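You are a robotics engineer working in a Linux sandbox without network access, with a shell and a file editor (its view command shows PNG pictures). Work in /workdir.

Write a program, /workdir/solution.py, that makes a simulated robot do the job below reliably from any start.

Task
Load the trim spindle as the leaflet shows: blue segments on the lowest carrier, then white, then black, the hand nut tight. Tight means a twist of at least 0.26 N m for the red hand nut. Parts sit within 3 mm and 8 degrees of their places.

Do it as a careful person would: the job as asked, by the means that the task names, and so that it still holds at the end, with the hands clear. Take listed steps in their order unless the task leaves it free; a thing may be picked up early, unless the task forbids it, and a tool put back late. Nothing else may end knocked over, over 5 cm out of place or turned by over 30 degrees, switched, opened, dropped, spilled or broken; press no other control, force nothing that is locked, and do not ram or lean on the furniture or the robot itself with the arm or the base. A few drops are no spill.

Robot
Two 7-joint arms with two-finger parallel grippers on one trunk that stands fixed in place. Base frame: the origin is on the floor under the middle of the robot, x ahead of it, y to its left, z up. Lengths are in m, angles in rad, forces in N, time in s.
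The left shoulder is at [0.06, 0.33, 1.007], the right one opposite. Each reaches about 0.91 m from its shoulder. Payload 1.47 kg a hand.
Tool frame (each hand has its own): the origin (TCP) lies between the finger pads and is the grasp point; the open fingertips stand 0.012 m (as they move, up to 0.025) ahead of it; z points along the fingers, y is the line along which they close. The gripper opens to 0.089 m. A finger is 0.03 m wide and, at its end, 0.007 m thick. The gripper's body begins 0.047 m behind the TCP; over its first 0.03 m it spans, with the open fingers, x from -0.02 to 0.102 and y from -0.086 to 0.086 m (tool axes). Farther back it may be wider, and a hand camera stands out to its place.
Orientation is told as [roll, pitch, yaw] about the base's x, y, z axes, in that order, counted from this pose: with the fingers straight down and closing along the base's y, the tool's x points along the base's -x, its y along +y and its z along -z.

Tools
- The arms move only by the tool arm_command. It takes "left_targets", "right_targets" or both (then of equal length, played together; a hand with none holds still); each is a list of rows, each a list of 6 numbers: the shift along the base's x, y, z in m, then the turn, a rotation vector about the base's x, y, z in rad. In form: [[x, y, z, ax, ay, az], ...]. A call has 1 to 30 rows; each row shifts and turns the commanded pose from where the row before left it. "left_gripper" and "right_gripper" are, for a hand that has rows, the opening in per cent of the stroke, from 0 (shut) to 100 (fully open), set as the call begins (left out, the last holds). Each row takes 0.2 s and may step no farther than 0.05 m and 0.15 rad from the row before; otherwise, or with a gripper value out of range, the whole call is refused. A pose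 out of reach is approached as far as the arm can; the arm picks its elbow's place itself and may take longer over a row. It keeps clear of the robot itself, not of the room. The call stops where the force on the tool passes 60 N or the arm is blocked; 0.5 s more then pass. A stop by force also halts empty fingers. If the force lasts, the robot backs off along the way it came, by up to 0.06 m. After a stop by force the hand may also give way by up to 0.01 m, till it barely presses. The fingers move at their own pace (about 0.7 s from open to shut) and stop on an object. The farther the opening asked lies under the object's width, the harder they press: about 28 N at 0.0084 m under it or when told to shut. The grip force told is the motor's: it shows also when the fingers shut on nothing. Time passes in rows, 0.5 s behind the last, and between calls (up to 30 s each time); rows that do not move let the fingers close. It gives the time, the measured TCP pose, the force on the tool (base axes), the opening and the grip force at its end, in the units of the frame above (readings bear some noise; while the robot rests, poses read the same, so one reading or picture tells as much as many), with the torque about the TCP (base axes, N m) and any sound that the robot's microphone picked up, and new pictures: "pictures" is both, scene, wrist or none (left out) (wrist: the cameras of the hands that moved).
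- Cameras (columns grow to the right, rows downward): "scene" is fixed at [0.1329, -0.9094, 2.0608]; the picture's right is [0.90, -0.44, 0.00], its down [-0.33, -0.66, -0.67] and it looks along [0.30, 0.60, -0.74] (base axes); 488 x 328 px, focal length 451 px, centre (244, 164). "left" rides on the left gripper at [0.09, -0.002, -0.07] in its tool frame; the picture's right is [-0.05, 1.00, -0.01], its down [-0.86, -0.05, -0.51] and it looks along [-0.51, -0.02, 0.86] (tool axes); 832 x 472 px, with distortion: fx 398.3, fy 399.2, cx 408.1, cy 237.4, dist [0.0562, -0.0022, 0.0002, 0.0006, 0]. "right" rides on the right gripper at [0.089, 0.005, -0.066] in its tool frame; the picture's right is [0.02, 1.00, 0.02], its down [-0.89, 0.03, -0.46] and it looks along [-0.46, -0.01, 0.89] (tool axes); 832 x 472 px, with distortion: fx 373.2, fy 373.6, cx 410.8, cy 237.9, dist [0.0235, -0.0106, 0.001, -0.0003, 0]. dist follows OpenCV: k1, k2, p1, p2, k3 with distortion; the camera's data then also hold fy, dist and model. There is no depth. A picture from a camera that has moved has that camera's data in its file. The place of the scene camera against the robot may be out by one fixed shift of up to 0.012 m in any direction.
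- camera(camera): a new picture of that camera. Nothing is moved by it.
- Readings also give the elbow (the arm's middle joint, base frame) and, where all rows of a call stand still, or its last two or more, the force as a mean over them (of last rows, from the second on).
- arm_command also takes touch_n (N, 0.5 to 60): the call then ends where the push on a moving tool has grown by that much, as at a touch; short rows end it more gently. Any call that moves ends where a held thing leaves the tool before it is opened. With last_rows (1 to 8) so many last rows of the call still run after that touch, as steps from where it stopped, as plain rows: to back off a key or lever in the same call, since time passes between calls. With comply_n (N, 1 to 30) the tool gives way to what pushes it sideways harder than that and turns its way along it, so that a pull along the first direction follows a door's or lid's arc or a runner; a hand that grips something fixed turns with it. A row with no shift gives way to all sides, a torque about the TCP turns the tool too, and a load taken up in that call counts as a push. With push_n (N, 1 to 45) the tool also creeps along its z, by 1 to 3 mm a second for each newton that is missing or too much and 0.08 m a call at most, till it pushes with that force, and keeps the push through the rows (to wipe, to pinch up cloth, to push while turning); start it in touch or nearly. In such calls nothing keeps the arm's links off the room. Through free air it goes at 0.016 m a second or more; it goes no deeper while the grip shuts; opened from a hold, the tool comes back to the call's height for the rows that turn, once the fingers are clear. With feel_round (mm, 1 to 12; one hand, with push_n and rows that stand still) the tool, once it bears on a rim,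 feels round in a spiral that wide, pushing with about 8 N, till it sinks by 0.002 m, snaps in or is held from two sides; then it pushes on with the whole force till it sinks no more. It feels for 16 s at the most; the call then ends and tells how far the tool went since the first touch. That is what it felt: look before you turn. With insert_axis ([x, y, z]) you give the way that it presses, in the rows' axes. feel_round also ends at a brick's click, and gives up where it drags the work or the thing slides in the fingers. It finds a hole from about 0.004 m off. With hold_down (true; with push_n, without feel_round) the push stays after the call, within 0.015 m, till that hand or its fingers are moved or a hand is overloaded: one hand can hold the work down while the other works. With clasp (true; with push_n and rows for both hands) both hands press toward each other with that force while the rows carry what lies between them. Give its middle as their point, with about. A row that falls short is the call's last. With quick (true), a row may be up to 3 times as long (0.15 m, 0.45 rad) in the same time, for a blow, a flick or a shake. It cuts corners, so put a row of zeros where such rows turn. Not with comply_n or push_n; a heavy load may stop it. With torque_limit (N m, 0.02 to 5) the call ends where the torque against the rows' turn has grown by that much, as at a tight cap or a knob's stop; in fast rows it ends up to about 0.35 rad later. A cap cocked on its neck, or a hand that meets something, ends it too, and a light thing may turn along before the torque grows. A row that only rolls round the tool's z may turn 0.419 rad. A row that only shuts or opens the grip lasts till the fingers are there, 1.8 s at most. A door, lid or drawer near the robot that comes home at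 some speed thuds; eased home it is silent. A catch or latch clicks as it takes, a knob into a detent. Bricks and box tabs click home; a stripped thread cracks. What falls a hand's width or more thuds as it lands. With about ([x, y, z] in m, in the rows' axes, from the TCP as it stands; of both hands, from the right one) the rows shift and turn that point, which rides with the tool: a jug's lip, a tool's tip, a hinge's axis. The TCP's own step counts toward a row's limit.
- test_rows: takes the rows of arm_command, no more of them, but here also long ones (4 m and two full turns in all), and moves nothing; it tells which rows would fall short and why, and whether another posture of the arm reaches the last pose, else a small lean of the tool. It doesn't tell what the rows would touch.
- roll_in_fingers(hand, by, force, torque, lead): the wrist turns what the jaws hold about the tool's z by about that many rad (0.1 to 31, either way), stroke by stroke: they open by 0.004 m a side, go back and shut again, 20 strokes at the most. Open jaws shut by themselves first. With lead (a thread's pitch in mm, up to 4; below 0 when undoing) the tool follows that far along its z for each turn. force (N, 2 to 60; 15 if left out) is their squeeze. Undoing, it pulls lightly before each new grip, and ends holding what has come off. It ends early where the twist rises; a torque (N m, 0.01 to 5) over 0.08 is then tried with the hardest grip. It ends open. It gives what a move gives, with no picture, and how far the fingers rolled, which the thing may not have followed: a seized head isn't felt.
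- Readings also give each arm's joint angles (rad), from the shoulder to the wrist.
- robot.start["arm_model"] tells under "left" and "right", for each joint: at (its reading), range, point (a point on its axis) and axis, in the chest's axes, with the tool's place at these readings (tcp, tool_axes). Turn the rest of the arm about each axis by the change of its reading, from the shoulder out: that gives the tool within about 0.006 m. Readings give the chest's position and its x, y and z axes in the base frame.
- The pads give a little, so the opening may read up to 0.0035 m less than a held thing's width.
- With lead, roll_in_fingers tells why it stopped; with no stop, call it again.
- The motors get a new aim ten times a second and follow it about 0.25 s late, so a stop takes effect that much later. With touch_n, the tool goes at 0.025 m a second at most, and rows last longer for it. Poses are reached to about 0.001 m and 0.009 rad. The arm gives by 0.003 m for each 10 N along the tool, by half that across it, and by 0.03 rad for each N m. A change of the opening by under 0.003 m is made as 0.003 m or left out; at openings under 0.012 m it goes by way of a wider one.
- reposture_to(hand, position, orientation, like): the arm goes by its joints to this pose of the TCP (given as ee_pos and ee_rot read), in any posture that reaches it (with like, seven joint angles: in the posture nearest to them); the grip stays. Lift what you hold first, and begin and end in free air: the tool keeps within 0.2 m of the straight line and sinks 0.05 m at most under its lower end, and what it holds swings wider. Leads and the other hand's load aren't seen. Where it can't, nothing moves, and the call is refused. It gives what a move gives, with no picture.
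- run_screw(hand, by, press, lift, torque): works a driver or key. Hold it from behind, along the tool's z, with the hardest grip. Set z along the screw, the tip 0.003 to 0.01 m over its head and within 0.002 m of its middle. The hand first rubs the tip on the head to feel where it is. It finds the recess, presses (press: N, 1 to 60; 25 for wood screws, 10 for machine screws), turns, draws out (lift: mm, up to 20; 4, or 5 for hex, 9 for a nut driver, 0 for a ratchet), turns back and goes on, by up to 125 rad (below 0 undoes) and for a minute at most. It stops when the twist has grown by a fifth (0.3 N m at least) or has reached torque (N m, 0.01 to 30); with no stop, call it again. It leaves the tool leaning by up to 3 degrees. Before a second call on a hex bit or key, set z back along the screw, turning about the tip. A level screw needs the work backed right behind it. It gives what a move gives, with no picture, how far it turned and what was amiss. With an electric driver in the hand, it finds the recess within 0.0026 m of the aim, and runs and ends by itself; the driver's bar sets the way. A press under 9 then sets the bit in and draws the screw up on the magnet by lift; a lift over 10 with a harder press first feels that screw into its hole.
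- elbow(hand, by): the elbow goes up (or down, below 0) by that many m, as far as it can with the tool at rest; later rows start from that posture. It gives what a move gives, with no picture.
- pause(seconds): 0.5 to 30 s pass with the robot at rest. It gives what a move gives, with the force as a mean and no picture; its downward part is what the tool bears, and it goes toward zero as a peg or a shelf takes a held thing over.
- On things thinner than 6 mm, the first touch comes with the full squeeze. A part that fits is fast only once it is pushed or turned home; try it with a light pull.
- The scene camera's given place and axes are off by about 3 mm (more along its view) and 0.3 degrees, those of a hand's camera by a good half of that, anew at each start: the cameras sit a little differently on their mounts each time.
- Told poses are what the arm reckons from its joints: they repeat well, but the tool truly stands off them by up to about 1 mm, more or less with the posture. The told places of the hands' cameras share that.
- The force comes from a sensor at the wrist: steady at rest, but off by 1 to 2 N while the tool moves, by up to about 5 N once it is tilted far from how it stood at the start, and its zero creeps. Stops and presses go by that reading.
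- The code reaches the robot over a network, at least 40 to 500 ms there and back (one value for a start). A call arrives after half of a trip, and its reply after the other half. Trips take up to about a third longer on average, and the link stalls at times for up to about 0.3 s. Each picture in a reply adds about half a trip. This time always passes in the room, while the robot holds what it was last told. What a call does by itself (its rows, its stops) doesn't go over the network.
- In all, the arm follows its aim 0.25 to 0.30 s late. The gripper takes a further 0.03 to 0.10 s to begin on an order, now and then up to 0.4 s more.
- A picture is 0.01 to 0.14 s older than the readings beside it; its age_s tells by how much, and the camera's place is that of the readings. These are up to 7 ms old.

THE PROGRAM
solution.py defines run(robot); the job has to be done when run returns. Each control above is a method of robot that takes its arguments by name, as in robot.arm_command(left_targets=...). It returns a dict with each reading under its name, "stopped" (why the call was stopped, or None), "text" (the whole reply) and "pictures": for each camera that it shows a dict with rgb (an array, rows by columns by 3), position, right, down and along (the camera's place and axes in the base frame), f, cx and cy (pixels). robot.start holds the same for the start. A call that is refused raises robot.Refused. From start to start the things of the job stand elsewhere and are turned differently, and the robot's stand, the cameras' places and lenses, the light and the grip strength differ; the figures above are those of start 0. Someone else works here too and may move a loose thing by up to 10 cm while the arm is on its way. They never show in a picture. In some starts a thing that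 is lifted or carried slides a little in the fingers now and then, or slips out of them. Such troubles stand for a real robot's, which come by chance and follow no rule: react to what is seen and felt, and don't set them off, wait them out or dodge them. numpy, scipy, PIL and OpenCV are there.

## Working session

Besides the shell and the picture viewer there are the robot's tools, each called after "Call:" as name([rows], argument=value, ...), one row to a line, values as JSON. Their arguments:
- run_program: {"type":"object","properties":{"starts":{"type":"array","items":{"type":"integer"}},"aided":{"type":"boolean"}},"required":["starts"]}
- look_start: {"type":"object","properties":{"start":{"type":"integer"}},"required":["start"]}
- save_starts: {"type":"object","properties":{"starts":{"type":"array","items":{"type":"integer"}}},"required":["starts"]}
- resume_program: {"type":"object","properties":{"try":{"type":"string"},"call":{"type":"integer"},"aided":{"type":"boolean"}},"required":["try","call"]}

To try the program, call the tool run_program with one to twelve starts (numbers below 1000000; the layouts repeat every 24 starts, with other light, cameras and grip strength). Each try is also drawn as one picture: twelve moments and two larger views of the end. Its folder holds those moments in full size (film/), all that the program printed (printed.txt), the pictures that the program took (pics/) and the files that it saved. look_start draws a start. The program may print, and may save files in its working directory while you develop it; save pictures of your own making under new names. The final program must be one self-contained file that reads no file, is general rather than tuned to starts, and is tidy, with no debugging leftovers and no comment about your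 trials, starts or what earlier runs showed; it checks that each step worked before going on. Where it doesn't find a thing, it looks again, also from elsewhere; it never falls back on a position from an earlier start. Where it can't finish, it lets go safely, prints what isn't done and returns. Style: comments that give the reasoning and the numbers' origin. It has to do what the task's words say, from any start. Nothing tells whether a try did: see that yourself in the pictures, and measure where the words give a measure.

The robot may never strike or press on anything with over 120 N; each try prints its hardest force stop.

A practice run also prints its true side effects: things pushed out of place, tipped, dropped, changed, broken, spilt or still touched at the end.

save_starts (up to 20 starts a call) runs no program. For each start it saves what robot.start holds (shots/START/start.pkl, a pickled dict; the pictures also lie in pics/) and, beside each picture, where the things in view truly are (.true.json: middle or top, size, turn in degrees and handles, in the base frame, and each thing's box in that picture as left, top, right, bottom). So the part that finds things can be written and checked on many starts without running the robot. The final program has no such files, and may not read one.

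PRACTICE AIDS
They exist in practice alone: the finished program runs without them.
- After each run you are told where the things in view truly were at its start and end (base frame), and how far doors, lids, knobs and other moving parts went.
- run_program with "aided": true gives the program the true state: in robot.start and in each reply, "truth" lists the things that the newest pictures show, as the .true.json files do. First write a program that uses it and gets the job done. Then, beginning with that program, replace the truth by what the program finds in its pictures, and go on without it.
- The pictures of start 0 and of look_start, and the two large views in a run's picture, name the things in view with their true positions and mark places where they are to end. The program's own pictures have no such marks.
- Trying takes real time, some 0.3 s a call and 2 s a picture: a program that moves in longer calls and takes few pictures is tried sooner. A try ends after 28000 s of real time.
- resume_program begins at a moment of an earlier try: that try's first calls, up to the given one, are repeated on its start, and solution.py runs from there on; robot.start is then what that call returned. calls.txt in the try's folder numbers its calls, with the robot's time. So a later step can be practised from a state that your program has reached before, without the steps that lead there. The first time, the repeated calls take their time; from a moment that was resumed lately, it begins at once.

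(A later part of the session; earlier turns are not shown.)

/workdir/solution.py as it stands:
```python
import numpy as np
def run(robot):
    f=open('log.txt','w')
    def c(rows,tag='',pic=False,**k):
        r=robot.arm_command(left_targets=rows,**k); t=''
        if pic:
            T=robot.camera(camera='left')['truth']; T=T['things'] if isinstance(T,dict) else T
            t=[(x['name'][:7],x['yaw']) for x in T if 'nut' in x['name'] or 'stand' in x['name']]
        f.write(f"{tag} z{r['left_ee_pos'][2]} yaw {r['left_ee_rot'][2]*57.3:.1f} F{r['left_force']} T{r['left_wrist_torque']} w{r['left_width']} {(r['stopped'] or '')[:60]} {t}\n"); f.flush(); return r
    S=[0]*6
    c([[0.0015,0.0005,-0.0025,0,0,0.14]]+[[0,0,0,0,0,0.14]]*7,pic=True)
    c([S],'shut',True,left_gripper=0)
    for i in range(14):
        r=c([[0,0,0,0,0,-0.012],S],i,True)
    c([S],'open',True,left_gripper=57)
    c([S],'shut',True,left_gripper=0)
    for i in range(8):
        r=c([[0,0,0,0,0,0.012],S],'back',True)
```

```bash
cd /workdir && cat src/e_plan.py
```

```text
# ---------------------------------------------------------------------------- planning

class Grip:
    """A way to hold a part: the tool's pose T in the part's frame. The jaws close across
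    `point` (nominal mm), where the fingertips end. The tool may lean about the closing
    line, which reaches farther; above 0 it leans away from its camera's side."""

    def __init__(self, part, point, yaw, width, lean, aside=None, twist=0.0):
        if aside is None:               # the tips' low corner may dip 2.8 mm under the point
            aside = -np.sign(lean) * max(0, 15 - 2.8 / max(abs(np.sin(lean)), 0.01))
        self.lean, self.twist, self.width = lean, twist, float(part.size(width))
        self.opening = self.width + (26 if twist else 14) * MM
        tool = pose(turn=(0, lean, 0)) @ DOWN @ pose((-aside * MM, 0, -fingertip(self.width)))
        self.T = pose(part.size(point), (0, 0, yaw)) @ tool
        # Jaws that come at a twist turn the part square to themselves as they close.
        self.approach = pose(part.size(point), (0, 0, yaw + twist)) @ tool

    @property
    def points(self):
        return np.vstack([hand_points(self.opening), hand_points(self.width)])


# How high on each part the fingertips end: over the pocket's rim (3.3), over the plate,
# on the knob, and over the hub of a second carrier (80).
TIP_HEIGHT = {Segment: 5.6, Carrier: 14, Nut: 6, Stand: 86}


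def seating_grips(part):
    """The grips in which a part can go to its seat."""
    point, width = (0, 0, TIP_HEIGHT[part.shape]), part.shape.grip_width
    if part.shape is Segment:
        # End to end, with the camera outside, or the hand would meet the post; on the
        # lowest carrier it even has to lean away from it. The fingers stand 5 mm
        # outward, to pass the neighbouring segments.
        return [Grip(part, point, np.pi, width, lean * DEG, aside=-5) for lean in (0, -9)]
    return [Grip(part, point, yaw * DEG, width, 0) for yaw in range(0, 360, 30)]


def carrying_grips(part):
    """All the grips in which a part can be moved about the bench, the plainest first."""
    z = TIP_HEIGHT[part.shape]
    step = {Segment: 180, Stand: 90}.get(part.shape, 30)
    holds = [((0, 0, z), yaw * DEG, part.shape.grip_width, 0) for yaw in range(0, 360, step)]
    if part.shape is Segment:           # also across the band, whose curve adds to its width
        holds += [(on_band(at * DEG, z, -1), (at + side) * DEG, 2 * BAND_HALF + 2, twist * DEG)
                  for side in (90, -90)
                  for at, twist in ((0, 0), (18, 0), (-18, 0), (18, 25), (-18, -25))]
    grips = [Grip(part, point, yaw, width, lean * DEG, twist=twist)
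             for point, yaw, width, twist in holds for lean in (0, 20, -20, 35, -35, 48)]
    return sorted(grips, key=lambda grip: abs(grip.lean) + 2 * abs(grip.twist))


def poses_at(places, z, yaws):
    """Level poses for every place (first axis) and yaw (second axis)."""
    T = np.tile([pose((0, 0, z), (0, 0, yaw)) for yaw in yaws], (len(places), 1, 1, 1))
    T[..., :2, 3] = places[:, None]
    return T


def off_line(points, a, b):
    """The points' distances from the stretch between a and b, as seen from above."""
    along = ((points - a) * (b - a)).sum(-1) / (((b - a) ** 2).sum(-1) + 1e-9)
    return np.linalg.norm(points - a - along.clip(0, 1)[..., None] * (b - a), axis=-1)


# A part goes either to a seat (relative to the top part) or to a place on the bench.
Move = namedtuple("Move", "part hand grip seat place")


class Planner:
    """Chooses the next move. A bold planner uses the arms' last reserve, passes closer by
    the parts, and reaches over the leaflet."""
    AMPLE = 28                          # mm of reach to spare at a place of our own choosing

    def __init__(self, scene, hands, bold):
        self.scene, self.hands = scene, hands
        self.spare, self.margin = (3, 3 * MM) if bold else (16, 5 * MM)
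        self.slope = Obstacles.GENTLE if bold else Obstacles.STEEP

    def obstacles(self, without, margin=None, slope=None):
        parts = [part for part in self.scene.parts if part not in without]
        return Obstacles(self.scene, parts, margin or self.margin, slope or self.slope)

    def reaches(self, hand, T, spare):
        """Whether the hand can come down on these tool poses from aloft."""
        return hand.reaches(T, spare) & hand.reaches(at_height(T, self.scene.aloft), spare)

    def takes(self, part, choices):
        """Of pairs of hand and grip, those that can take the part where it lies."""
        # On the spindle the fingers pass too close to the other parts for any margin.
        beneath = self.scene.stack if overlap(part, self.scene.stand) else []
        obstacles = self.obstacles([part, *beneath])
        return [(hand, grip) for hand, grip in choices
                if self.reaches(hand, part.T @ grip.approach, self.spare)
                and obstacles.admit(hand, part.T @ grip.approach, grip.points)]

    def either_hand(self, grips):
        return [(hand, grip) for grip in grips for hand in self.hands]

    def seatings(self, part):
        """For each pair of hand and grip, the seats that it can put a wanted part in."""
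        scene, (_, seats) = self.scene, self.scene.wanted()
        if part.shape is not Segment:   # the others fit four ways round
            seats = [seats[0] @ yawed(k * QUARTER) for k in range(4)]
        around = [scene.stand] * (part.shape is not Segment)
        obstacles = self.obstacles([*scene.stack, *around], 4 * MM, Obstacles.GENTLE)
        return {(hand, grip): fitting for hand, grip in self.either_hand(seating_grips(part))
                if (fitting := [seat for seat in seats for T in [scene.top.T @ seat @ grip.T]
                                if self.reaches(hand, T, self.spare)
                                and obstacles.admit(hand, T, grip.points)])}

    def effort(self, move):
        """Short ways and little turning are best, and a hand that is out already."""
        A, B = move.part.T @ move.grip.T, self.scene.top.T @ move.seat @ move.grip.T
        now, first, second = move.hand.posture(np.array([move.hand.T, A, B]))[2]
        turning = abs(now - first) + 2 * abs(first - second) + abs(second)
        return apart(A, B) + 0.03 * turning + abs(move.grip.lean) + 0.1 * move.hand.parked

    def wanted_parts(self):
        kind, _ = self.scene.wanted()
        parts = [part for part in self.scene.loose if (part.shape, part.colour) == kind]
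        return sorted(parts, key=lambda part: apart(part.T, self.scene.stand.T))

    def seat_one(self):
        """The easiest move that takes a part straight to its seat."""
        parts = self.wanted_parts()
        seatings = self.seatings(parts[0])
        moves = [Move(part, hand, grip, seat, None) for part in parts
                 for hand, grip in self.takes(part, seatings) for seat in seatings[hand, grip]]
        return min(moves, key=self.effort, default=None)

    def ready_one(self):
        """Set a part down where it can be taken straight to its seat."""
        parts = self.wanted_parts()
        takers = list(self.seatings(parts[0]))
        return takers and next(filter(None, (self.shift(part, takers) for part in parts)), None)

    def make_room(self):
        """When no wanted part can be brought on: put one, or else a neighbour, elsewhere."""
        wanted = self.wanted_parts()
        nearest = sorted(self.scene.loose, key=lambda a: min(apart(a.T, b.T) for b in wanted))
        return next(filter(None, (self.put_aside(part, part.T, part.T) for part in nearest)), None)

    def put_aside(self, part, A, B):
        """Move a part well away from the stretch between two poses."""
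        upright = [grip for grip in carrying_grips(part) if not grip.lean and not grip.twist]
        return self.shift(part, self.either_hand(upright[::3]), [(A, B)])

    def free_spots(self, part, turns, keep_off):
        """Poses in which the part could lie, 20 mm from the bench's edge and from strange
        things, and well off some stretches. Near and roomy ones come first."""
        scene = self.scene
        radius, area = part.size(part.shape.radius), scene.work_area()
        others = covered([other for other in scene.parts if other is not part], 0)
        places, inside, room = (a[::8, ::8] for a in (
            MAP, depth_in(area) - radius, depth_in(area & ~others) - radius))
        # A segment is slim, and fits where its circle would not.
        good = (inside > 0.015) & (room > (-0.012 if part.shape is Segment else 0.006))
        for A, B in keep_off:           # 30 mm more than the stand would need there
            good &= off_line(places, A[:2, 3], B[:2, 3]) > radius + 0.09
        spots = poses_at(places[good], scene.bench, yaw_of(part.T) + turns)
        cost = apart(spots, part.T) + 0.02 * abs(turns) - 4 * room[good, None].clip(None, 0.025)
        return spots.reshape(-1, 4, 4)[np.argsort(cost, axis=None)]

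    def shift(self, part, takers, keep_off=()):
        """Move a part to a free place from which one of the takers can take it."""
        givers = self.takes(part, self.either_hand(carrying_grips(part)))
        spots = self.free_spots(part, np.arange(-180, 180, 30) * DEG,
                                [(self.scene.stand.T, self.scene.stand.T), *keep_off])
        taken = np.transpose([self.reaches(hand, spots @ grip.T, self.AMPLE)
                              for hand, grip in takers])
        spots, taken = spots[taken.any(1)], taken[taken.any(1)]
        obstacles = self.obstacles([part], self.margin + 5 * MM)
        for hand, grip in givers:
            points = np.vstack([grip.points, part.at(inv(grip.T) @ pose((0, 0, 2 * MM))).hull()])
            for i in np.flatnonzero(self.reaches(hand, spots @ grip.T, 16))[:200]:
                if obstacles.admit(hand, spots[i] @ grip.T, points) and any(
                        able and obstacles.admit(taker, spots[i] @ hold.T, hold.points)
                        for able, (taker, hold) in zip(taken[i], takers)):
                    return Move(part, hand, grip, None, spots[i])
        return None

    def resting_place(self, hand):
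        """The nearest good place for the part that a hand holds."""
        held, tool = hand.held, inv(hand.held.T)
        spots = self.free_spots(held.at(hand.T @ held.T), np.arange(-90, 91, 45) * DEG, [])
        obstacles = self.obstacles([], 6 * MM)
        points = np.vstack([hand_points(hand.read("width") + 8 * MM), held.hull()])
        for spot in spots[self.reaches(hand, spots @ tool, 10)]:
            if obstacles.admit(hand, raised(spot @ tool, 4 * MM), points):
                return spot
        raise Setback(f"there is no room to set the {held} down")

    def pocket_tools(self, stands):
        """For poses of the stand, and each pocket of its lowest carrier: grips and tool poses."""
        stand = self.scene.stand
        pocket = raised(pose(stand.size(Carrier.pocket)), stand.size(Stand.foot))
        grips = seating_grips(Part(Segment, pocket, stand.scale))
        return [[(grip, stands @ yawed(k * QUARTER) @ pocket @ grip.T) for grip in grips]
                for k in range(4)]

    def served(self, stands, spare):
        """For poses of the stand, whether some hand reaches each of its pockets."""
        return np.all([np.any([np.all([self.reaches(hand, T, spare) for _, T in tools], 0)
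                               for hand in self.hands], 0)
                       for tools in self.pocket_tools(stands)], 0)

    def unhindered(self, stand, obstacles):
        return all(obstacles.admit(self.hands[0], T, grip.points) or
                   obstacles.admit(self.hands[1], T, grip.points)
                   for tools in self.pocket_tools(stand) for grip, T in tools)

    def stand_move(self):
        """A move toward having the stand where the hands can get all round it; None if it
        is there. It is slid no farther than it has to be, once its way is cleared."""
        scene, T = self.scene, self.scene.stand.T
        spare, margin = (2, 4 * MM) if scene.stack else (18, 8 * MM)
        if self.served(T, spare) and self.unhindered(
                T, self.obstacles(scene.parts, margin, Obstacles.GENTLE)):
            return None
        places = MAP[::4, ::4][(depth_in(scene.work_area()) > 0.075)[::4, ::4]]
        places = places[np.linalg.norm(places - T[:2, 3], axis=1) < 0.22]
        turns = np.arange(-25, 26, 12.5) * DEG
        goals = poses_at(places, scene.bench, yaw_of(T) + turns)
        in_way = np.transpose([off_line(part.hull()[::5, None, :2], T[:2, 3], places).min(0)
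                               < scene.stand.size(Stand.radius + 8) for part in scene.loose])
        # Clearing a part away counts like sliding the stand farther by the part's radius.
        clearing = in_way @ [part.size(part.shape.radius) for part in scene.loose]
        cost = np.where(self.served(goals, self.AMPLE),
                        apart(goals, T) + 0.02 * abs(turns) + clearing[:, None], np.inf)
        handle = scene.top if len(scene.carriers) == len(TIERS) else scene.stand
        obstacles = self.obstacles([scene.stand, *scene.stack], slope=Obstacles.GENTLE)
        holders = [(hand, grip) for hand, grip in self.either_hand(carrying_grips(handle))
                   if self.reaches(hand, handle.T @ grip.T, 8)
                   and obstacles.admit(hand, handle.T @ grip.T, grip.points)]
        obstacles = self.obstacles(scene.parts, 14 * MM, Obstacles.GENTLE)
        for index in np.argsort(cost, axis=None)[:min(300, np.isfinite(cost).sum())]:
            i, j = np.unravel_index(index, cost.shape)
            place = goals[i, j] @ inv(T) @ handle.T
            holder = next(((hand, grip) for hand, grip in holders
                           if self.reaches(hand, place @ grip.T, 8) and np.ptp(
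                               hand.posture(np.array([handle.T, place]) @ grip.T)[2]) < 2), None)
            if holder and self.unhindered(goals[i, j], obstacles):
                if not in_way[i].any():
                    return Move(handle, *holder, None, place)
                for k in np.flatnonzero(in_way[i]):
                    if move := self.put_aside(scene.loose[k], T, goals[i, j]):
                        return move
        return None
```

```bash
cd /workdir && cat src/f_job.py; cat dev/hooks.py dev/build.py dev/ed.py
```

```text
# ----------------------------------------------------------------------------- the job

# Where each camera looks straight down from, as (ahead, inward) from its shoulder. From
# 0.4 m up, the first round covers all that the arms reach; the second sees it from elsewhere.
LOOKOUTS = ([(0.54, 0.01), (0.70, 0.02), (0.70, 0.25), (0.54, 0.25)],
            [(0.48, 0.12), (0.62, 0.30), (0.77, 0.14), (0.64, -0.04)])
TIGHT = 0.36            # N m: the 0.26 asked for, and a margin for the sensor's error
PATIENCE = 12           # setbacks in a row, or moves without a part seated, before giving up


class Unfinished(Exception):
    """There is no way on."""


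class Job:
    def __init__(self, robot):
        self.robot = robot
        self.hands = [Hand(robot, name) for name in HANDS]
        self.scene = None
        self.tight = False

    # ----- getting about

    def make_way_for(self, hand):
        for other in self.hands:
            if other is not hand:
                other.park()

    def route(self, hand, goal, lowest, opening):
        """The corners of a way up, across and down to the goal. The way across runs as low
        as is clear, so that a part that slips out has not far to fall."""
        scene, start = self.scene, hand.T
        points = np.vstack([hand_points(opening), *([hand.held.hull()] if hand.held else [])])
        ways = [[at_height(T, max(z, T[2, 3])) for T in (start, goal)]
                for z in np.arange(lowest, scene.aloft + 0.1, 0.015)]
        for slope in (Obstacles.STEEP, Obstacles.GENTLE):
            obstacles = Obstacles(scene, scene.parts, 14 * MM, slope)
            for A, B in ways:
                across = hand.way(A, B, 0.02)
                if (all(obstacles.admit(hand, T, points, 8 * MM) for T in across)
                        and hand.reaches(np.array(across), -4).all()):
                    return A, B, goal
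        return *(at_height(T, max(scene.aloft, T[2, 3])) for T in (start, goal)), goal

    def fly(self, hand, goal):
        """Take the empty hand, fully open, to a pose aloft."""
        self.make_way_for(hand)
        hand.go(*self.route(hand, goal, self.scene.aloft, STROKE), opening=STROKE)

    def carry(self, hand, place):
        """Bring the held part to a pose in free air. Near the spindle, which someone may have
        moved since it was last seen, the hand feels its way."""
        scene, goal = self.scene, place @ inv(hand.held.T)
        lowest = max(hand.T[2, 3] + 0.025, goal[2, 3])
        hand.go(*self.route(hand, goal, lowest, round(hand.read("width"), 3)), pace=0.03)

    def rise(self, hand):
        if hand.T[2, 3] < self.scene.aloft - 5 * MM:
            hand.go(at_height(hand.T, self.scene.aloft))

    # ----- looking

    def lookouts(self, spots, bench):
        for hand in sorted(self.hands, key=lambda hand: hand.parked):
            self.make_way_for(hand)
            x, y, _ = hand.shoulder
            for ahead, inward in spots:
                hand.go(hand.looking_down(x + ahead, y - np.sign(y) * inward, bench + 0.39))
                yield hand, hand.look()

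    def get_acquainted(self):
        """Find the parts, their scale and the bench's height, and true up the cameras."""
        for hand in self.hands:
            hand.park()
        looks = []
        for spots in LOOKOUTS:
            for hand, view in self.lookouts(spots, BENCH_GUESS):
                looks.append((hand, view))
                views = [view for _, view in looks]
                if self.scene:
                    self.scene.observe(view)
                elif len(views) > 1 and (carrier := triangulate_carrier(views)):
                    self.scene = Scene(carrier)
                    for earlier in views[::-1]:
                        self.scene.observe(earlier)
            if self.scene and self.scene.stand and not self.scene.missing():
                break
        scene = self.scene
        if not scene or not scene.stand:
            raise Unfinished("the stand and its carriers are not to be seen")
        LOG("tri", self.scene.bench, self.scene.scale, self.scene.missing())
        first, second = sorted(self.hands, key=lambda hand: hand.parked)
        for hand in first, second:
            height = self.feel_bench(hand)
            if hand is first:
                scene.set_bench(height)
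            hand.sag = height - scene.bench
            own = [view.moved(pose((0, 0, -hand.sag))) for by, view in looks if by is hand]
            own += self.look_around(hand)
            hand.mount = true_mount(own, scene.loose)
            for view in own:
                view.camera = view.camera @ hand.mount
            looks = [look for look in looks if look[0] is not hand] + [(hand, view) for view in own]
        scene.rescale([view for _, view in looks])
        scene.forget_sightings()
        LOG("felt", self.scene.bench, self.scene.scale, second.sag)

    def feel_bench(self, hand):
        """The bench's height, by a light touch at the roomiest place in reach."""
        scene, opening = self.scene, 0.02
        room = depth_in(scene.work_area() & ~covered(scene.parts, 0))[::8, ::8].ravel()
        tools = poses_at(MAP[::8, ::8].reshape(-1, 2), scene.bench + fingertip(opening), [np.pi])
        obstacles = Obstacles(scene, scene.parts, 10 * MM, Obstacles.STEEP)
        tried = []
        for T in tools[np.argsort(-room)[:300], 0] @ DOWN:
            if (hand.reaches(at_height(T, scene.aloft), 30) and all(apart(T, U) > 0.04 for U in tried)
                    and obstacles.admit(hand, raised(T, 2 * MM), hand_points(opening))):
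                tried.append(T)
                self.fly(hand, at_height(T, scene.aloft))
                hand.go(raised(T, 0.04), opening=opening, pace=0.025)
                touched = hand.go(raised(T, -0.012), touch_n=3, pace=0.005)
                height = hand.T[2, 3] - fingertip(opening)
                self.rise(hand)
                if touched and height < scene.bench + 8 * MM:      # else it met a part
                    return height
        raise Unfinished("the bench is not to be felt")

    def look_around(self, hand):
        """Pictures of the thickest crowd of parts in easy reach, from three sides."""
        scene = self.scene
        places = np.array([part.T[:2, 3] for part in scene.loose])
        crowd = np.exp(-np.linalg.norm(places[:, None] - places, axis=2) / 0.1).sum(1)
        way = places - hand.shoulder[:2]
        way = way[np.argmax(crowd - 20 * (np.linalg.norm(way, axis=1) - 0.6).clip(0))]
        spot = *(hand.shoulder[:2] + way * min(1, 0.6 / np.linalg.norm(way))), scene.aloft
        views = []
        for turn in (-2, 0, 2):
            self.fly(hand, pose(spot, (0, 0, np.arctan2(-way[1], -way[0]) + turn)) @ DOWN)
            views.append(hand.look())
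        return views

    def search(self, found):
        """Look over the bench from one place after the other, till found() holds."""
        for spots in LOOKOUTS:
            for _, view in self.lookouts(spots, self.scene.bench):
                self.scene.observe(view)
                if found():
                    return True
        return False

    def inspect_spindle(self):
        """Look at the spindle from aloft, across two corners of its post. This tells how the
        post is turned, and how high the parts on top sit."""
        scene, views = self.scene, []
        tools = [at_height(scene.stand.T @ yawed((k + 0.5) * QUARTER) @ pose((-0.02, 0, 0)) @ DOWN,
                           scene.aloft) for k in range(4)]
        for _ in range(2):
            choices = [(hand, T) for hand in self.hands for T in tools if hand.reaches(T, 5)]
            if not choices:
                raise Setback("the stand is out of reach")
            hand, T = min(choices, key=lambda c: 30 * c[0].parked + len(c[0].way(c[0].T, c[1])))
            tools = [other for other in tools if other is not T]
            self.fly(hand, T)
            view, before = hand.look(), scene.stand.T
            if not scene.track_spindle(view) or apart(before, scene.stand.T) > 0.01:
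                raise Setback("the stand has been moved")
            # The pictures disagree a little on where the spindle is; the last one holds.
            views = [earlier.moved(scene.stand.T @ inv(before)) for earlier in views] + [view]
        post = scene.stand.at(scene.stand.T)
        fit_upright(post, views, scene.stack)
        turn = wrap(yaw_of(post.T) - yaw_of(scene.stand.T), QUARTER)
        LOG("post", turn / DEG, [round(wrap(yaw_of(c.T) - yaw_of(post.T), QUARTER) / DEG, 1) for c in scene.carriers])
        if not scene.stack or abs(turn) < 6 * DEG:      # the carriers' slack allows no more
            scene.stand.T, scene.stand.seen_from = scene.stand.T @ yawed(turn), 0
        for part in scene.top_tier:
            self.check_seated(part, views)

    def check_seated(self, part, views):
        """Take a part off the books of the spindle unless the pictures show it in its seat.
        On a pocket's rim a segment would stand 3 mm high, or lean by 9 degrees; it is too
        small for one picture to tell its height."""
        scene, seen = self.scene, part.at(part.T)
        others = [other for other in [scene.stand, *scene.stack] if other is not part]
        doubt = (spread(xy=1.5, z=2 * (len(views) > 1), tilt=4, yaw=3) if part.shape is Segment
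                 else spread(xy=1, z=5, tilt=1, yaw=3 * (part.shape is Carrier)))
        support = fit(seen, views, doubt, others)
        there = support > SUPPORTED - 0.05
        off = inv(part.T) @ seen.T
        LOG("seated", part, support, off)
        if (there and apart(seen.T, part.T) < 2.6 * MM and off[2, 3] < 2 * MM
                and tilt_of(off) < 6 * DEG):
            if part.shape is Carrier:
                part.T = at_height(levelled(seen.T), part.T[2, 3])
            return
        scene.stack.remove(part)
        if there:
            scene.loose.append(seen.at(levelled(seen.T)))
        raise Setback(f"the {part} is not in its seat")

    # ----- handling

    def take(self, move):
        """Look at a part once more from above, and grip it."""
        scene, (part, hand, grip) = self.scene, move[:3]
        planned, colour = part.T, part.colour
        self.fly(hand, at_height(planned @ grip.approach, scene.aloft))
        view = hand.look()
        scene.observe(view)
        seen = part.at(part.T)
        others = [other for other in [scene.stand, *scene.stack] if other is not part]
        if part in scene.loose and fit_upright(seen, [view], others) < SUPPORTED - 0.05:
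            scene.loose.remove(part)
        if (part not in scene.parts or part.colour != colour or apart(seen.T, planned) > 6 * MM
                or abs(yaw_of(inv(planned) @ seen.T)) > 8 * DEG):
            raise Setback(f"the {part} is not where it was")
        part.T = seen.T
        goal = part.T @ grip.approach
        above = part.size(part.shape.height - TIP_HEIGHT[part.shape]) + 0.015
        hand.go(raised(goal, above), opening=grip.opening, pace=0.025)
        if hand.go(goal, touch_n=6, pace=0.005) and hand.T[2, 3] > goal[2, 3] + 2 * MM:
            raise Setback(f"the fingers met something on their way to the {part}")
        hand.jaws(0)
        if abs(hand.read("width") - grip.width) > 4 * MM:
            hand.jaws(grip.opening)
            raise Setback(f"the fingers have no proper hold of the {part}")
        held = inv(hand.T) @ goal @ inv(grip.T)
        held[1, 3] = inv(grip.T)[1, 3]  # the jaws have centred it
        if part in scene.loose:
            scene.loose.remove(part)
            hand.held = part.at(held)

    def let_go(self, hand):
        """Open the fingers just clear of the part. Returns it, where it then is."""
        part, hand.held = hand.held.at(hand.T @ hand.held.T), None
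        hand.jaws(hand.read("width") + 8 * MM)
        return part

    def look_at_held(self, hand):
        """A picture, in which the held part is found anew: it may have slid in the fingers."""
        view, held = hand.look(), hand.held
        turns = held.shape is not Nut
        still, slid = held.at(held.T), held.at(held.T)
        supports = [fit(still, [view.from_tool()], spread(xy=1.2, z=0.5, tilt=0.5, yaw=2 * turns)),
                    fit(slid, [view.from_tool()], spread(xy=3, z=3, tilt=5, yaw=4 * turns)) - 0.03]
        hand.held = (still, slid)[np.argmax(supports)]
        LOG("held", held, np.round(supports, 2), inv(held.T) @ hand.held.T)
        return view

    def set_down(self, hand, place):
        self.carry(hand, raised(place, 0.025))
        self.look_at_held(hand)
        goal = place @ inv(hand.held.T)
        hand.go(raised(goal, -4 * MM), touch_n=4, pace=0.005)
        part = self.let_go(hand)
        self.scene.loose.append(part.at(at_height(levelled(part.T), self.scene.bench)))
        self.rise(hand)

    def slide_stand(self, move):
        """The stand weighs about what a hand may lift, so it is slid. Raising the hand by
        2.5 mm takes some 8 N, half its weight, off the bench."""
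        hand = move.hand
        self.take(move)
        before = hand.T
        goal = at_height(move.place @ move.grip.T, before[2, 3])
        try:
            hand.go(raised(before, 2.5 * MM))
            hand.go(raised(goal, 2.5 * MM), touch_n=25, pace=0.005)
            hand.go(at_height(hand.T, before[2, 3]))
        finally:
            hand.jaws(move.grip.opening)
        self.scene.move_spindle(at_height(levelled(hand.T @ inv(before) @ move.part.T),
                                          move.part.T[2, 3]) @ inv(move.part.T))
        self.rise(hand)

    def line_up(self, hand, seat, height):
        """Hold the part at this height over its seat, by a picture that shows both. Returns
        the tool's pose for the part in its seat."""
        scene = self.scene
        self.carry(hand, raised(scene.top.T @ seat, height))
        for _ in range(3):
            view, before = self.look_at_held(hand), scene.top.T
            found = scene.track_spindle(view)
            if not found or apart(before, scene.top.T) > 8 * MM:
                raise Setback("the stand has been moved")
            goal = scene.top.T @ seat @ inv(hand.held.T)
            if tilt_of(hand.T @ hand.held.T) > 12 * DEG or apart(goal, hand.T) > 12 * MM:
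                raise Setback(f"the {hand.held} has slid too far in the fingers")
            if apart(goal, hand.T) < 3 * MM and tilt_of(hand.T @ hand.held.T) < 2 * DEG:
                break
            hand.go(raised(goal, height), touch_n=8)
        return goal

    def seat_segment(self, hand, seat):
        goal = self.line_up(hand, seat, 0.02)
        # The arm's error is alike through one descent, so the second leg makes it good.
        if not hand.go(raised(goal, 9 * MM), touch_n=4, pace=0.004):
            hand.go(raised(goal, 5.5 * MM), raised(goal, -3 * MM), touch_n=4, pace=0.002)
        LOG("down", hand.held, hand.reading["stopped"] is not None, inv(goal) @ hand.T)
        if hand.T[2, 3] - goal[2, 3] > 6 * MM:
            raise Setback(f"the {hand.held} met something over its pocket")
        if hand.T[2, 3] - goal[2, 3] > 1.7 * MM:        # half the pocket's depth
            hand.command([STILL] * 2, push_n=5, feel_round=3, insert_axis=[0, 0, -1])
            LOG("felt", hand.held, hand.reading["stopped"], inv(goal) @ hand.T)
        self.leave_seated(hand, seat, 0.03)

    def seat_carrier(self, hand, seat):
        stand = self.scene.stand
        stud_top, shoulder = stand.points([(0, 0, Stand.height), (0, 0, Stand.shoulder)])[:, 2]
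        seat_z = (self.scene.top.T @ seat)[2, 3]
        goal = self.line_up(hand, seat, stud_top - seat_z + 0.01)
        # The stud would meet the palm, 47 mm behind the TCP, before the lowest carrier is
        # home. That one slides the last bit down the post by itself.
        end = at_height(goal, max(goal[2, 3] - 2 * MM, stud_top - 0.044))
        if not hand.go(raised(goal, shoulder - seat_z + 6 * MM), touch_n=6, pace=0.005):
            hand.go(raised(goal, shoulder - seat_z + 2 * MM), end, touch_n=8, pace=0.005)
        for twist in (0, 0, 4, -8):     # it may catch on the stud, and again on the post's end
            LOG("down", hand.held, hand.reading["stopped"], inv(goal) @ hand.T)
            if hand.T[2, 3] < end[2, 3] + 8 * MM:
                return self.leave_seated(hand, seat, self.scene.aloft - hand.T[2, 3])
            if twist:
                hand.command([[0, 0, 2 * MM, 0, 0, twist * DEG]])
            hand.command([STILL] * 2, push_n=8, feel_round=3, insert_axis=[0, 0, -1])
        raise Setback("the carrier doesn't go down the post")

    def leave_seated(self, hand, seat, height):
        """Let go, back off by this height, and see that the part sits."""
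        scene, seated = self.scene, self.scene.top.T @ seat
        part = self.let_go(hand)
        if apart(part.T, seated) > 3 * MM:      # feeling for the seat has dragged the stand
            scene.move_spindle(pose((*(part.T - seated)[:2, 3], 0)))
        part.T = scene.top.T @ seat
        scene.stack.append(part)
        hand.go(raised(hand.T, height))
        view = hand.look()
        scene.track_spindle(view)
        self.check_seated(part, [view])
        self.rise(hand)

    def seat_nut(self, hand, seat):
        stud = self.scene.stand.points((0, 0, Stand.height))[2] - (self.scene.top.T @ seat)[2, 3]
        goal = self.line_up(hand, seat, stud + 0.01)
        hand.go(raised(goal, stud + 3 * MM), goal, touch_n=3, pace=0.003)
        LOG("down", hand.held, hand.reading["stopped"], inv(goal) @ hand.T)
        hand.command([STILL] * 2, push_n=6, feel_round=3)
        LOG("felt", hand.held, hand.reading["stopped"], inv(goal) @ hand.T)
        nut, hand.held = hand.held, None
        for _ in range(6):              # each call makes nearly three of at most twelve turns
            hand.reading = self.robot.roll_in_fingers(hand=hand.name, by=30, lead=Nut.pitch, torque=0.15)
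            LOG("roll", nut, (hand.reading["stopped"], hand.reading.get("fingers rolled")), inv(goal) @ hand.T)
            if hand.reading["stopped"]:
                break
        hand.go(raised(hand.T, 0.03))
        view = hand.look()
        nut = nut.at(self.scene.top.T @ seat)
        self.scene.stack.append(nut)
        self.scene.track_spindle(view)
        self.check_seated(nut, [view])
        self.rise(hand)

    def tighten(self):
        """Turn the nut till the twist is reached. The stand is loose and would turn along,
        so the hand presses it onto the bench meanwhile."""
        scene, nut = self.scene, self.scene.stack[-1]
        choices = [(hand, grip) for grip in seating_grips(nut) for hand in self.hands
                   if hand.reaches(at_height(nut.T @ grip.T, scene.aloft), 5)]
        hand, grip = min(choices, key=lambda c: 9 * c[0].parked + abs(c[0].posture(nut.T @ c[1].T)[2] - 1))
        self.take(Move(nut, hand, grip, None, None))
        for push in (15, 25, 35):
            hand.command([STILL] * 3, push_n=push, hold_down=True)
            before = hand.read("wrist_torque")[2]
            LOG("pre", nut, (hand.reading["stopped"], before, hand.read("force")), inv(nut.T @ grip.T) @ hand.T)
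            stopped = hand.command([[0, 0, 0, 0, 0, -0.025]] * 30, push_n=push, torque_limit=TIGHT)
            LOG("tighten", nut, (stopped, hand.read("wrist_torque"), hand.read("force")), inv(nut.T @ grip.T) @ hand.T)
            if stopped:
                self.tight = True
                break
        hand.jaws(grip.opening)
        hand.go(raised(hand.T, 0.05))

    # ----- the whole

    def plan(self):
        scene = self.scene
        kind, _ = scene.wanted()

        def in_sight():
            return any((part.shape, part.colour) == kind for part in scene.loose)

        if not in_sight() and not self.search(in_sight):
            raise Unfinished(f"no {kind[1]} {kind[0].name} is to be found")
        careful, bold = (Planner(scene, self.hands, bold) for bold in (False, True))
        move = (careful.stand_move() or bold.stand_move() or careful.seat_one() or bold.seat_one()
                or careful.ready_one() or bold.ready_one() or bold.make_room())
        if not move:
            raise Unfinished(f"no {kind[1]} {kind[0].name} can be brought to its seat")
        return move

    def step(self):
        scene = self.scene
        if len(scene.stack) == sum(KIT.values()):
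            return self.tighten()
        move = self.plan()
        if move.seat is not None and move.part.shape is not Segment:
            self.inspect_spindle()
            move = self.plan()
        LOG("MOVE", move)
        if move.part not in scene.loose:
            return self.slide_stand(move)
        self.take(move)
        if move.seat is None:
            return self.set_down(move.hand, move.place)
        seating = {Segment: self.seat_segment, Carrier: self.seat_carrier, Nut: self.seat_nut}
        seating[move.part.shape](move.hand, move.seat)

    def recover(self):
        """After a setback: empty the hands, take them aloft, and find everything again."""
        for hand in self.hands:
            self.rise(hand)
            if hand.held:
                self.set_down(hand, Planner(self.scene, self.hands, True).resting_place(hand))
        self.scene.forget_sightings()
        self.search(self.scene.complete)

    def work(self):
        self.get_acquainted()
        best, idle, upset = 0, 0, False
        while not self.tight:
            try:
                if upset:
                    self.recover()
                    upset = False
                self.step()
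            except (Setback, self.robot.Refused) as setback:
                print(f"Setback: {setback}.")
                upset = True
            idle = 0 if len(self.scene.stack) > best else idle + 1
            best = max(best, len(self.scene.stack))
            if idle > PATIENCE:
                raise Unfinished("too many tries have brought nothing")


def run(robot):
    job = Job(robot)
    try:
        job.work()
        print("The spindle is loaded and its nut is tight.")
    except (Unfinished, Setback, robot.Refused) as reason:
        print(f"Not finished: {reason}.")
    for hand in job.hands:
        hand.park()
import pickle, time, traceback
np.set_printoptions(precision=2, suppress=True, linewidth=200)
_S = dict(n=0, job=None)
_log = open('log.txt', 'w')
def _fmt(a):
    if isinstance(a, np.ndarray) and a.shape == (4, 4):
        return f'{np.round(a[:3,3]*1e3,1)}mm {np.round(turn_of(a)/DEG,1)}deg'
    if isinstance(a, Move):
        g = a.grip
        return (f'{a.part} at {np.round(a.part.T[:2,3],3).tolist()} {yaw_of(a.part.T)/DEG:.0f} {a.hand.name} lean {g.lean/DEG:.0f} w {g.width*1e3:.0f} tw {g.twist/DEG:.0f} '
                + ('SEAT' if a.seat is not None else f'-> {np.round(a.place[:2,3],3).tolist()} {yaw_of(a.place)/DEG:.0f}'))
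    if isinstance(a, (float, np.floating)): return f'{a:.4g}'
    return str(a)[:150]
def LOG(*a):
    job = _S['job']; t = max(h.reading.get('clock', 0) for h in job.hands) if job else 0
    _log.write(f'{t:6.1f} v{_S["n"]-1} ' + ' '.join(map(_fmt, a)) + '\n'); _log.flush()
_look = Hand.look
def _look2(self):
    v = _look(self); d = dict(v.__dict__); d['rgb'] = d['rgb'].astype(np.float16); d['held'] = []
    sc = _S['job'].scene
    if sc: d['parts'] = [(p.shape.name, p.T, p.scale, p.colour, w) for w, ps in (('loose', sc.loose), ('stack', sc.stack), ('stand', [sc.stand]), ('held', [self.held])) for p in ps if p]
    pickle.dump(d, open(f'v{_S["n"]}.pkl', 'wb')); _S['n'] += 1
    return v
Hand.look = _look2
_init = Job.__init__
def _init2(self, robot): _init(self, robot); _S['job'] = self
Job.__init__ = _init2
_print = print
def print(*a): LOG('PRINT', *a); _print(*a)
_calls = open('calls_log.txt', 'w')
class _Proxy:
    def __init__(s, r): s._r = r; s._n = 0
    def __getattr__(s, k):
        f = getattr(s._r, k)
        if k in ('start', 'Refused'): return f
        def g(**kw):
            s._n += 1
            h = kw.get('hand') or kw.get('camera') or ('left' if 'left_targets' in kw else 'right')
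            d = {a: (f'{len(b)}x{np.round(np.sum(b,0)*[1e3,1e3,1e3,57.3,57.3,57.3],1).tolist()}' if a.endswith('targets') else b) for a, b in kw.items() if a not in ('like','hand','position','orientation')}
            try: r = f(**kw)
            except Exception as e:
                _calls.write(f'{s._n} {k} {d} REFUSED {e}\n'); raise
            if k != 'camera':
                _calls.write(f'{s._n} {r.get("clock")} {k[:3]} {d} -> {np.round(np.array(r[h+"_ee_pos"])*1e3,1)} {np.round(np.array(r[h+"_ee_rot"])*57.3,1)} F{r[h+"_force"]} T{r[h+"_wrist_torque"]} w{r[h+"_width"]} g{r[h+"_gripper_force"]} {r["stopped"] or ""}'
                             + (' TEXT ' + r['text'].replace('\n', ' | ') if 'push_n' in kw or k.startswith('roll') or 'thud' in r['text'] else '') + '\n'); _calls.flush()
            return r
        return g
_run = run
def run(robot): _run(_Proxy(robot))
import sys,glob,re
src='\n\n'.join(open(f).read() for f in sorted(glob.glob('/workdir/src/*.py')))
if 'final' in sys.argv:
    src=''.join(l for l in src.splitlines(True) if not re.match(r'\s*LOG\(',l))
else:
    src+='\n\n'+open('/workdir/dev/hooks.py').read()
    for a in sys.argv[1:]: src+='\n\n'+open(a).read()
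open('/workdir/solution.py','w').write(src); compile(src,'solution.py','exec'); print(len(src.splitlines()),'lines')
def sub(f,*pairs):
    import glob
    p=glob.glob(f'/workdir/src/{f}*.py')[0]; s=open(p).read()
    for a,b in zip(pairs[::2],pairs[1::2]):
        assert s.count(a)==1,(s.count(a),a)
        s=s.replace(a,b)
    open(p,'w').write(s)
def between(f,a,b,new):
    import glob
    p=glob.glob(f'/workdir/src/{f}*.py')[0]; s=open(p).read()
    assert s.count(a)==1,(s.count(a),a)
    i=s.index(a); j=s.index(b,i) if b else len(s)
    open(p,'w').write(s[:i]+new+s[j:])
```

```bash
cd /workdir && sed -n 50,85p src/b_vision.py; cat dev/off.py dev/show.py; ls dev; ls runs; cat dev/x_*.py | tail -60
```

```text
            steps = entry.clip(0)[:, None] + np.geomspace(3e-4, 0.14, 48)
            hidden |= part.contains(points[:, None] + rays[:, None] * steps[..., None]).any(1)
        seen[seen] = ~hidden
        return seen

    def sample(self, pixels, image=None):
        at = pixels.astype(np.float32).reshape(len(pixels), -1, 2)
        image = self.rgb if image is None else image
        values = cv2.remap(image, at, None, cv2.INTER_CUBIC, borderMode=cv2.BORDER_REPLICATE)
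        return values.reshape(pixels.shape[:-1] + image.shape[2:])

    def share(self, mask, points):
        """The share of the points that fall on a mask of the picture."""
        pixels = self.project(points)
        return (self.frames(pixels) & (self.sample(pixels, mask) > 0.5)).mean()

    def shades(self, points):
        """The colours at points, as logarithms, so that a change of light only adds to them."""
        return np.log(self.sample(self.project(points)).clip(0) + 10)


def spread(xy=0.0, z=0.0, tilt=0.0, yaw=0.0, scale=0.0):
    """How far a guessed pose may be out (1 sigma), in mm and degrees."""
    return np.array([xy * MM, xy * MM, z * MM, tilt * DEG, tilt * DEG, yaw * DEG, scale])


def visible_edges(part, view, others):
    """For the part's edge samples that show: pixel, direction across the edge, and how far
    the edge moves that way for a shift, turn or growth of the part."""
    eye = local(part.T, view.camera[:3, 3]) / part.size(1)
    edges = [part.shape.edges]
    for r, low, high in part.shape.rounds:      # a round wall's outline depends on the eye
        half = np.arccos(min(1.0, r / np.hypot(*eye[:2])))
        for a in np.arctan2(eye[1], eye[0]) + np.array([half, -half]):
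            edges.append(line(polar(r, a, low), polar(r, a, high)))
    edges = np.vstack(edges)
import sys,time,pickle,glob
for f in sorted(glob.glob('/workdir/src/*.py')): exec(compile(open(f).read(),f,'exec'))
from survey import truth
np.set_printoptions(precision=3,suppress=True,linewidth=170)
def loadv(f):
    v=View.__new__(View); v.__dict__=pickle.load(open(f,'rb')); v.held=[Part({c.name:c for c in (Segment,Carrier,Nut)}[n],v.tool@T,s,c) for n,T,s,c,w in getattr(v,'parts',[]) if w=='held']; v.rgb=v.rgb.astype(np.float32); return v
class FakeRobot:
    def __init__(s,n): s.start=pickle.load(open(f'/workdir/shots/{n%24}/start.pkl','rb'))
def draw(sc):
    im=np.zeros(sc.clear.shape+(3,),np.uint8); im[sc.clear]=110
    for p in sc.parts: im[cells_of(p.hull())]={'red':(0,80,255),'blue':(255,80,0),'white':(255,255,255),'black':(0,0,0)}[p.colour]
    return im[::-1,::-1].copy()
def LOG(*a): pass
from off import *
SH={c.name:c for c in (Segment,Carrier,Stand,Nut)}
def parts_of(v,*which):
    return [Part(SH[n],(v.tool@T if w=='held' else T),s,c) for n,T,s,c,w in getattr(v,'parts',[]) if not which or w in which]
def overlay(v,parts=None,gain=1.0):
    im=np.ascontiguousarray((v.rgb*gain).clip(0,255).astype(np.uint8)[:,:,::-1]); P=parts_of(v) if parts is None else parts
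    for p in P:
        for x,y in visible_edges(p,v,[q for q in P if q is not p])[0]: im[int(round(y)),int(round(x))]=(0,255,0)
    return np.ascontiguousarray(im[::-1,::-1])
if __name__=='__main__':
    d=glob.glob(f'/workdir/runs/{sys.argv[1]}')[0]; ims=[]
    for n in sys.argv[2:]:
        im=overlay(loadv(f'{d}/v{n.rstrip("r")}.pkl'),[] if n.endswith('r') else None,1.2); cv2.putText(im,n,(5,15),0,0.5,(0,255,255)); ims.append(im)
    if len(ims)>1 and len(ims)%2: ims.append(ims[0]*0)
    cv2.imwrite('/workdir/dev/m1.png',np.vstack([np.hstack(ims[i:i+2]) for i in range(0,len(ims),2)]))
base.py
build.py
cam.py
ed.py
feat.pkl
fing.py
hooks.py
kin.py
m1.png
m2.png
meas.py
meas2.py
meas3.py
mont.py
off.py
plan.txt
q1.py
q10.py
q11.py
q12.py
q13.py
q2.py
q3.py
q4.py
q5.py
q6.py
q7.py
q8.py
q9.py
rows.pkl
scene13.pkl
scene20.pkl
scene21.pkl
scene22.pkl
scene3.pkl
scene4.pkl
scene5.pkl
scene7.pkl
scenes0.png
scenes1.png
show.py
survey.py
survey_run.py
tdet.py
tplan.py
tsurvey.py
v_left.pkl
v_left2.pkl
x_grip.py
zoom.py
002_start1
004_start0
005_start0
006_start0
008_start21
008_start4
009_start13
009_start20
009_start22
009_start3
009_start5
009_start7
010_start0
011_start0
012_start1
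012_start3
013_start3
014_start1
014_start3
015_start3
def _run(robot):
    job = Job(robot); job.get_acquainted(); sc = job.scene
    P = Planner(sc, job.hands, False)
    for aside in (-5, -8, -10, -12):
        ch = [(p, h, g) for p in sc.loose if p.shape is Segment for h, g in P.takes(p, P.either_hand([Grip(p, (0, 0, 5.6), np.pi, 63, 0, aside=aside)]))]
        p, h, g = min(ch, key=lambda c: c[1].parked); T = p.T
        try:
            job.take(Move(p, h, g, None, None)); LOG('aside', aside, inv(g.T) @ inv(h.held.T), h.read('width'))
            h.go(raised(h.T, 0.02)); job.look_at_held(h)
            for k in range(3):
                h.go(raised(h.T, 0.03), h.T, raised(h.T, 0.03), h.T); h.reading = robot.pause(seconds=8); job.look_at_held(h); LOG(h.read('width'))
            job.set_down(h, T)
        except Setback as e:
            LOG(e); job.rise(h)
```

```bash
cd /workdir && grep -n "roll\|rol " runs/014_start3/calls_log.txt | cut -c1-1500 | tail -4; tail -14 runs/014_start3/calls_log.txt | cut -c1-260; ls runs/014_start3 | grep -v "^v"
```

```text
289:378 832.6 rol {'by': 30, 'lead': 1.25, 'torque': 0.15} -> [599.8  74.3 879.9] [  0.3  -0.2 -31.3] F[0.4, -0.1, 0.0] T[0.01, 0.05, -0.01] w0.0569 g0.1  TEXT clock: 832.6 | left_ee_pos: [0.5998, 0.0743, 0.8799] | left_ee_rot: [0.005, -0.003, -0.546] | left_force: [0.4, -0.1, 0.0] | left_mean force: [0.41, -0.06, -0.05] | left_wrist_torque: [0.01, 0.05, -0.01] | left_width: 0.0569 | left_gripper_force: 0.1 | left_joint angles: [-0.164, 0.649, 0.785, 1.592, -0.504, 1.108, -2.939] | left_elbow: [0.2701, 0.327, 1.2179] | right_ee_pos: [0.34, -0.3302, 1.0374] | right_ee_rot: [0.0, 0.0, -3.14] | right_force: [-1.5, -0.5, -0.5] | right_mean force: [-1.58, -0.49, -0.66] | right_wrist_torque: [0.1, -0.21, -0.03] | right_width: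 0.0202 | right_gripper_force: 0.1 | right_joint angles: [0.003, -0.693, -0.002, 2.435, -0.002, 1.4, 0.0] | right_elbow: [-0.087, -0.3308, 1.266] | chest position: [0.0001, -0.0001, 1.0071] | chest axes: [[1.0, 0.0, 0.0], [0.0, 1.0, 0.0], [0.0, 0.0, 1.0]] | fingers rolled: 18.5 | strokes: 7
290:379 896.2 rol {'by': 30, 'lead': 1.25, 'torque': 0.15} -> [601.4  73.5 877.8] [  0.3  -0.3 -31.9] F[0.3, 0.4, 0.1] T[-0.06, 0.04, -0.01] w0.0569 g0.1  TEXT clock: 896.2 | left_ee_pos: [0.6014, 0.0735, 0.8778] | left_ee_rot: [0.005, -0.005, -0.557] | left_force: [0.3, 0.4, 0.1] | left_mean force: [0.29, 0.4, 0.04] | left_wrist_torque: [-0.06, 0.04, -0.01] | left_width: 0.0569 | left_gripper_force: 0.1 | left_joint angles: [-0.122, 0.635, 0.726, 1.59, -0.466, 1.089, -2.972] | left_elbow: [0.2682, 0.3199, 1.2202] | right_ee_pos: [0.34, -0.3302, 1.0374] | right_ee_rot: [0.0, 0.0, -3.14] | right_force: [-1.8, -0.4, -0.8] | right_mean force: [-1.75, -0.51, -0.7] | right_wrist_torque: [0.1, -0.25, -0.01] | right_width: 0.0202 | right_gripper_force: 0.0 | right_joint angles: [0.003, -0.693, -0.002, 2.435, -0.002, 1.4, 0.0] | right_elbow: [-0.087, -0.3308, 1.266] | chest position: [0.0001, -0.0001, 1.0071] | chest axes: [[1.0, 0.0, 0.0], [0.0, 1.0, 0.0], [0.0, 0.0, 1.0]] | fingers rolled: 15.708 | strokes: 6
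291:380 930.0 rol {'by': 30, 'lead': 1.25, 'torque': 0.15} -> [600.2  73.4 877.4] [ -0.9   0.2 177. ] F[0.2, 0.0, -0.1] T[0.0, 0.03, 0.01] w0.0569 g0.1 the twist at the wrist rose to the torque asked for TEXT clock: 930.0 | left_ee_pos: [0.6002, 0.0734, 0.8774] | left_ee_rot: [-0.016, 0.003, 3.089] | left_force: [0.2, 0.0, -0.1] | left_mean force: [0.35, 0.05, -0.11] | left_wrist_torque: [0.0, 0.03, 0.01] | left_width: 0.0569 | left_gripper_force: 0.1 | left_joint angles: [0.38, 0.515, 0.084, 1.604, -0.066, 1.028, 0.435] | left_elbow: [0.235, 0.2559, 1.2361] | right_ee_pos: [0.34, -0.3302, 1.0374] | right_ee_rot: [0.0, 0.0, -3.14] | right_force: [-1.8, -0.5, -0.9] | right_mean force: [-1.82, -0.55, -0.73] | right_wrist_torque: [0.12, -0.25, -0.02] | right_width: 0.0202 | right_gripper_force: 0.1 | right_joint angles: [0.003, -0.693, -0.002, 2.435, -0.002, 1.4, 0.0] | right_elbow: [-0.087, -0.3308, 1.266] | chest position: [0.0001, -0.0001, 1.0071] | chest axes: [[1.0, 0.0, 0.0], [0.0, 1.0, 0.0], [0.0, 0.0, 1.0]] | fingers rolled: 3.63 | strokes: 4 | stopped: the twist at the wrist rose to the torque asked for
377 766.9 arm {'push_n': 6, 'feel_round': 3, 'left_targets': '2x[0.0, 0.0, 0.0, 0.0, 0.0, 0.0]'} -> [601.7  72.5 881.9] [ -0.3   0.  129.4] F[4.6, -2.7, -0.5] T[-0.02, 0.2, -0.02] w0.0374 g28.3 stopped in row 2 (left hand): it sank and bears again, or is held 
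378 832.6 rol {'by': 30, 'lead': 1.25, 'torque': 0.15} -> [599.8  74.3 879.9] [  0.3  -0.2 -31.3] F[0.4, -0.1, 0.0] T[0.01, 0.05, -0.01] w0.0569 g0.1  TEXT clock: 832.6 | left_ee_pos: [0.5998, 0.0743, 0.8799] | left_ee_rot: [0.005, -0.003, -0.546] | left_force
379 896.2 rol {'by': 30, 'lead': 1.25, 'torque': 0.15} -> [601.4  73.5 877.8] [  0.3  -0.3 -31.9] F[0.3, 0.4, 0.1] T[-0.06, 0.04, -0.01] w0.0569 g0.1  TEXT clock: 896.2 | left_ee_pos: [0.6014, 0.0735, 0.8778] | left_ee_rot: [0.005, -0.005, -0.557] | left_force
380 930.0 rol {'by': 30, 'lead': 1.25, 'torque': 0.15} -> [600.2  73.4 877.4] [ -0.9   0.2 177. ] F[0.2, 0.0, -0.1] T[0.0, 0.03, 0.01] w0.0569 g0.1 the twist at the wrist rose to the torque asked for TEXT clock: 930.0 | left_ee_pos: [0.6002, 0.0734, 0.8774] | 
381 930.8 arm {'left_targets': '1x[0.0, 0.0, 30.0, 0.0, 0.0, -0.0]'} -> [599.3  74.1 906.9] [ -0.9   0.1 176.9] F[0.2, 0.3, -0.1] T[-0.04, 0.03, 0.0] w0.0569 g0.1 
383 934.5 arm {'left_gripper': 100.0, 'left_targets': '12x[3.1, -0.5, -9.4, -1.0, -0.2, 42.4]'} -> [602.6  72.8 898.2] [   0.1    0.3 -140.7] F[0.6, 0.0, 0.0] T[0.01, 0.09, 0.0] w0.0889 g0.1 
385 936.8 arm {'left_gripper': 57.04651516252809, 'left_targets': '1x[-0.2, 0.8, 5.6, -0.1, 0.3, -0.0]'} -> [602.9  73.7 903.6] [  -0.2   -0.3 -140.7] F[0.7, 0.0, -0.1] T[0.01, 0.09, 0.0] w0.0508 g0.0 
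386 938.6 arm {'touch_n': 6, 'left_targets': '6x[-0.5, -0.1, -28.7, 0.0, -0.3, 0.0]'} -> [602.2  74.1 874.8] [   0.2   -0.2 -140.7] F[0.4, 0.0, 0.2] T[0.02, 0.06, 0.0] w0.0508 g0.2 
387 939.8 arm {'left_gripper': 0.0, 'left_targets': '1x[0.0, 0.0, 0.0, 0.0, 0.0, 0.0]'} -> [601.4  74.3 875. ] [   0.     0.3 -140.7] F[-0.4, 0.6, 0.3] T[0.11, 0.02, -0.14] w0.0367 g27.5 
388 941.0 arm {'push_n': 15, 'hold_down': True, 'left_targets': '3x[0.0, 0.0, 0.0, 0.0, 0.0, 0.0]'} -> [601.5  74.2 875. ] [  -0.1    0.3 -140.7] F[-9.4, 5.1, 14.9] T[0.16, 0.37, -0.05] w0.0367 g28.2  TEXT clock: 941.0 | left_ee_pos: [0.6015, 0.0742, 0.875] | 
389 943.5 arm {'push_n': 15, 'torque_limit': 0.36, 'left_targets': '30x[0.0, 0.0, 0.0, 0.0, 0.0, -43.0]'} -> [601.7  74.3 875. ] [  -0.1    0.2 -145.8] F[1.3, 0.0, 0.4] T[0.21, 0.13, -0.29] w0.0367 g28.0 stopped in row 5 (left hand): the torque grew by the amo
390 944.5 arm {'left_gripper': 57.04651516252809, 'left_targets': '1x[0.0, 0.0, 0.0, 0.0, 0.0, 0.0]'} -> [601.7  74.3 875. ] [  -0.1    0.2 -145.2] F[0.4, 0.0, 0.1] T[0.01, 0.05, -0.01] w0.0511 g0.2 
391 945.6 arm {'left_targets': '2x[0.0, 0.0, 50.0, -0.0, 0.0, 0.0]'} -> [602.   74.3 925.2] [   0.     0.2 -145.3] F[0.3, -0.1, 0.3] T[0.01, 0.05, 0.0] w0.0511 g0.0 
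392 948.0 rep {} -> [ 340.2  330.  1036.9] [   0.1    0.2 -179.8] F[0.4, -0.3, 0.0] T[0.05, 0.07, 0.0] w0.0511 g0.0 
calls.txt
calls_log.txt
film
film.png
log.txt
pics
printed.txt
solution.py
```

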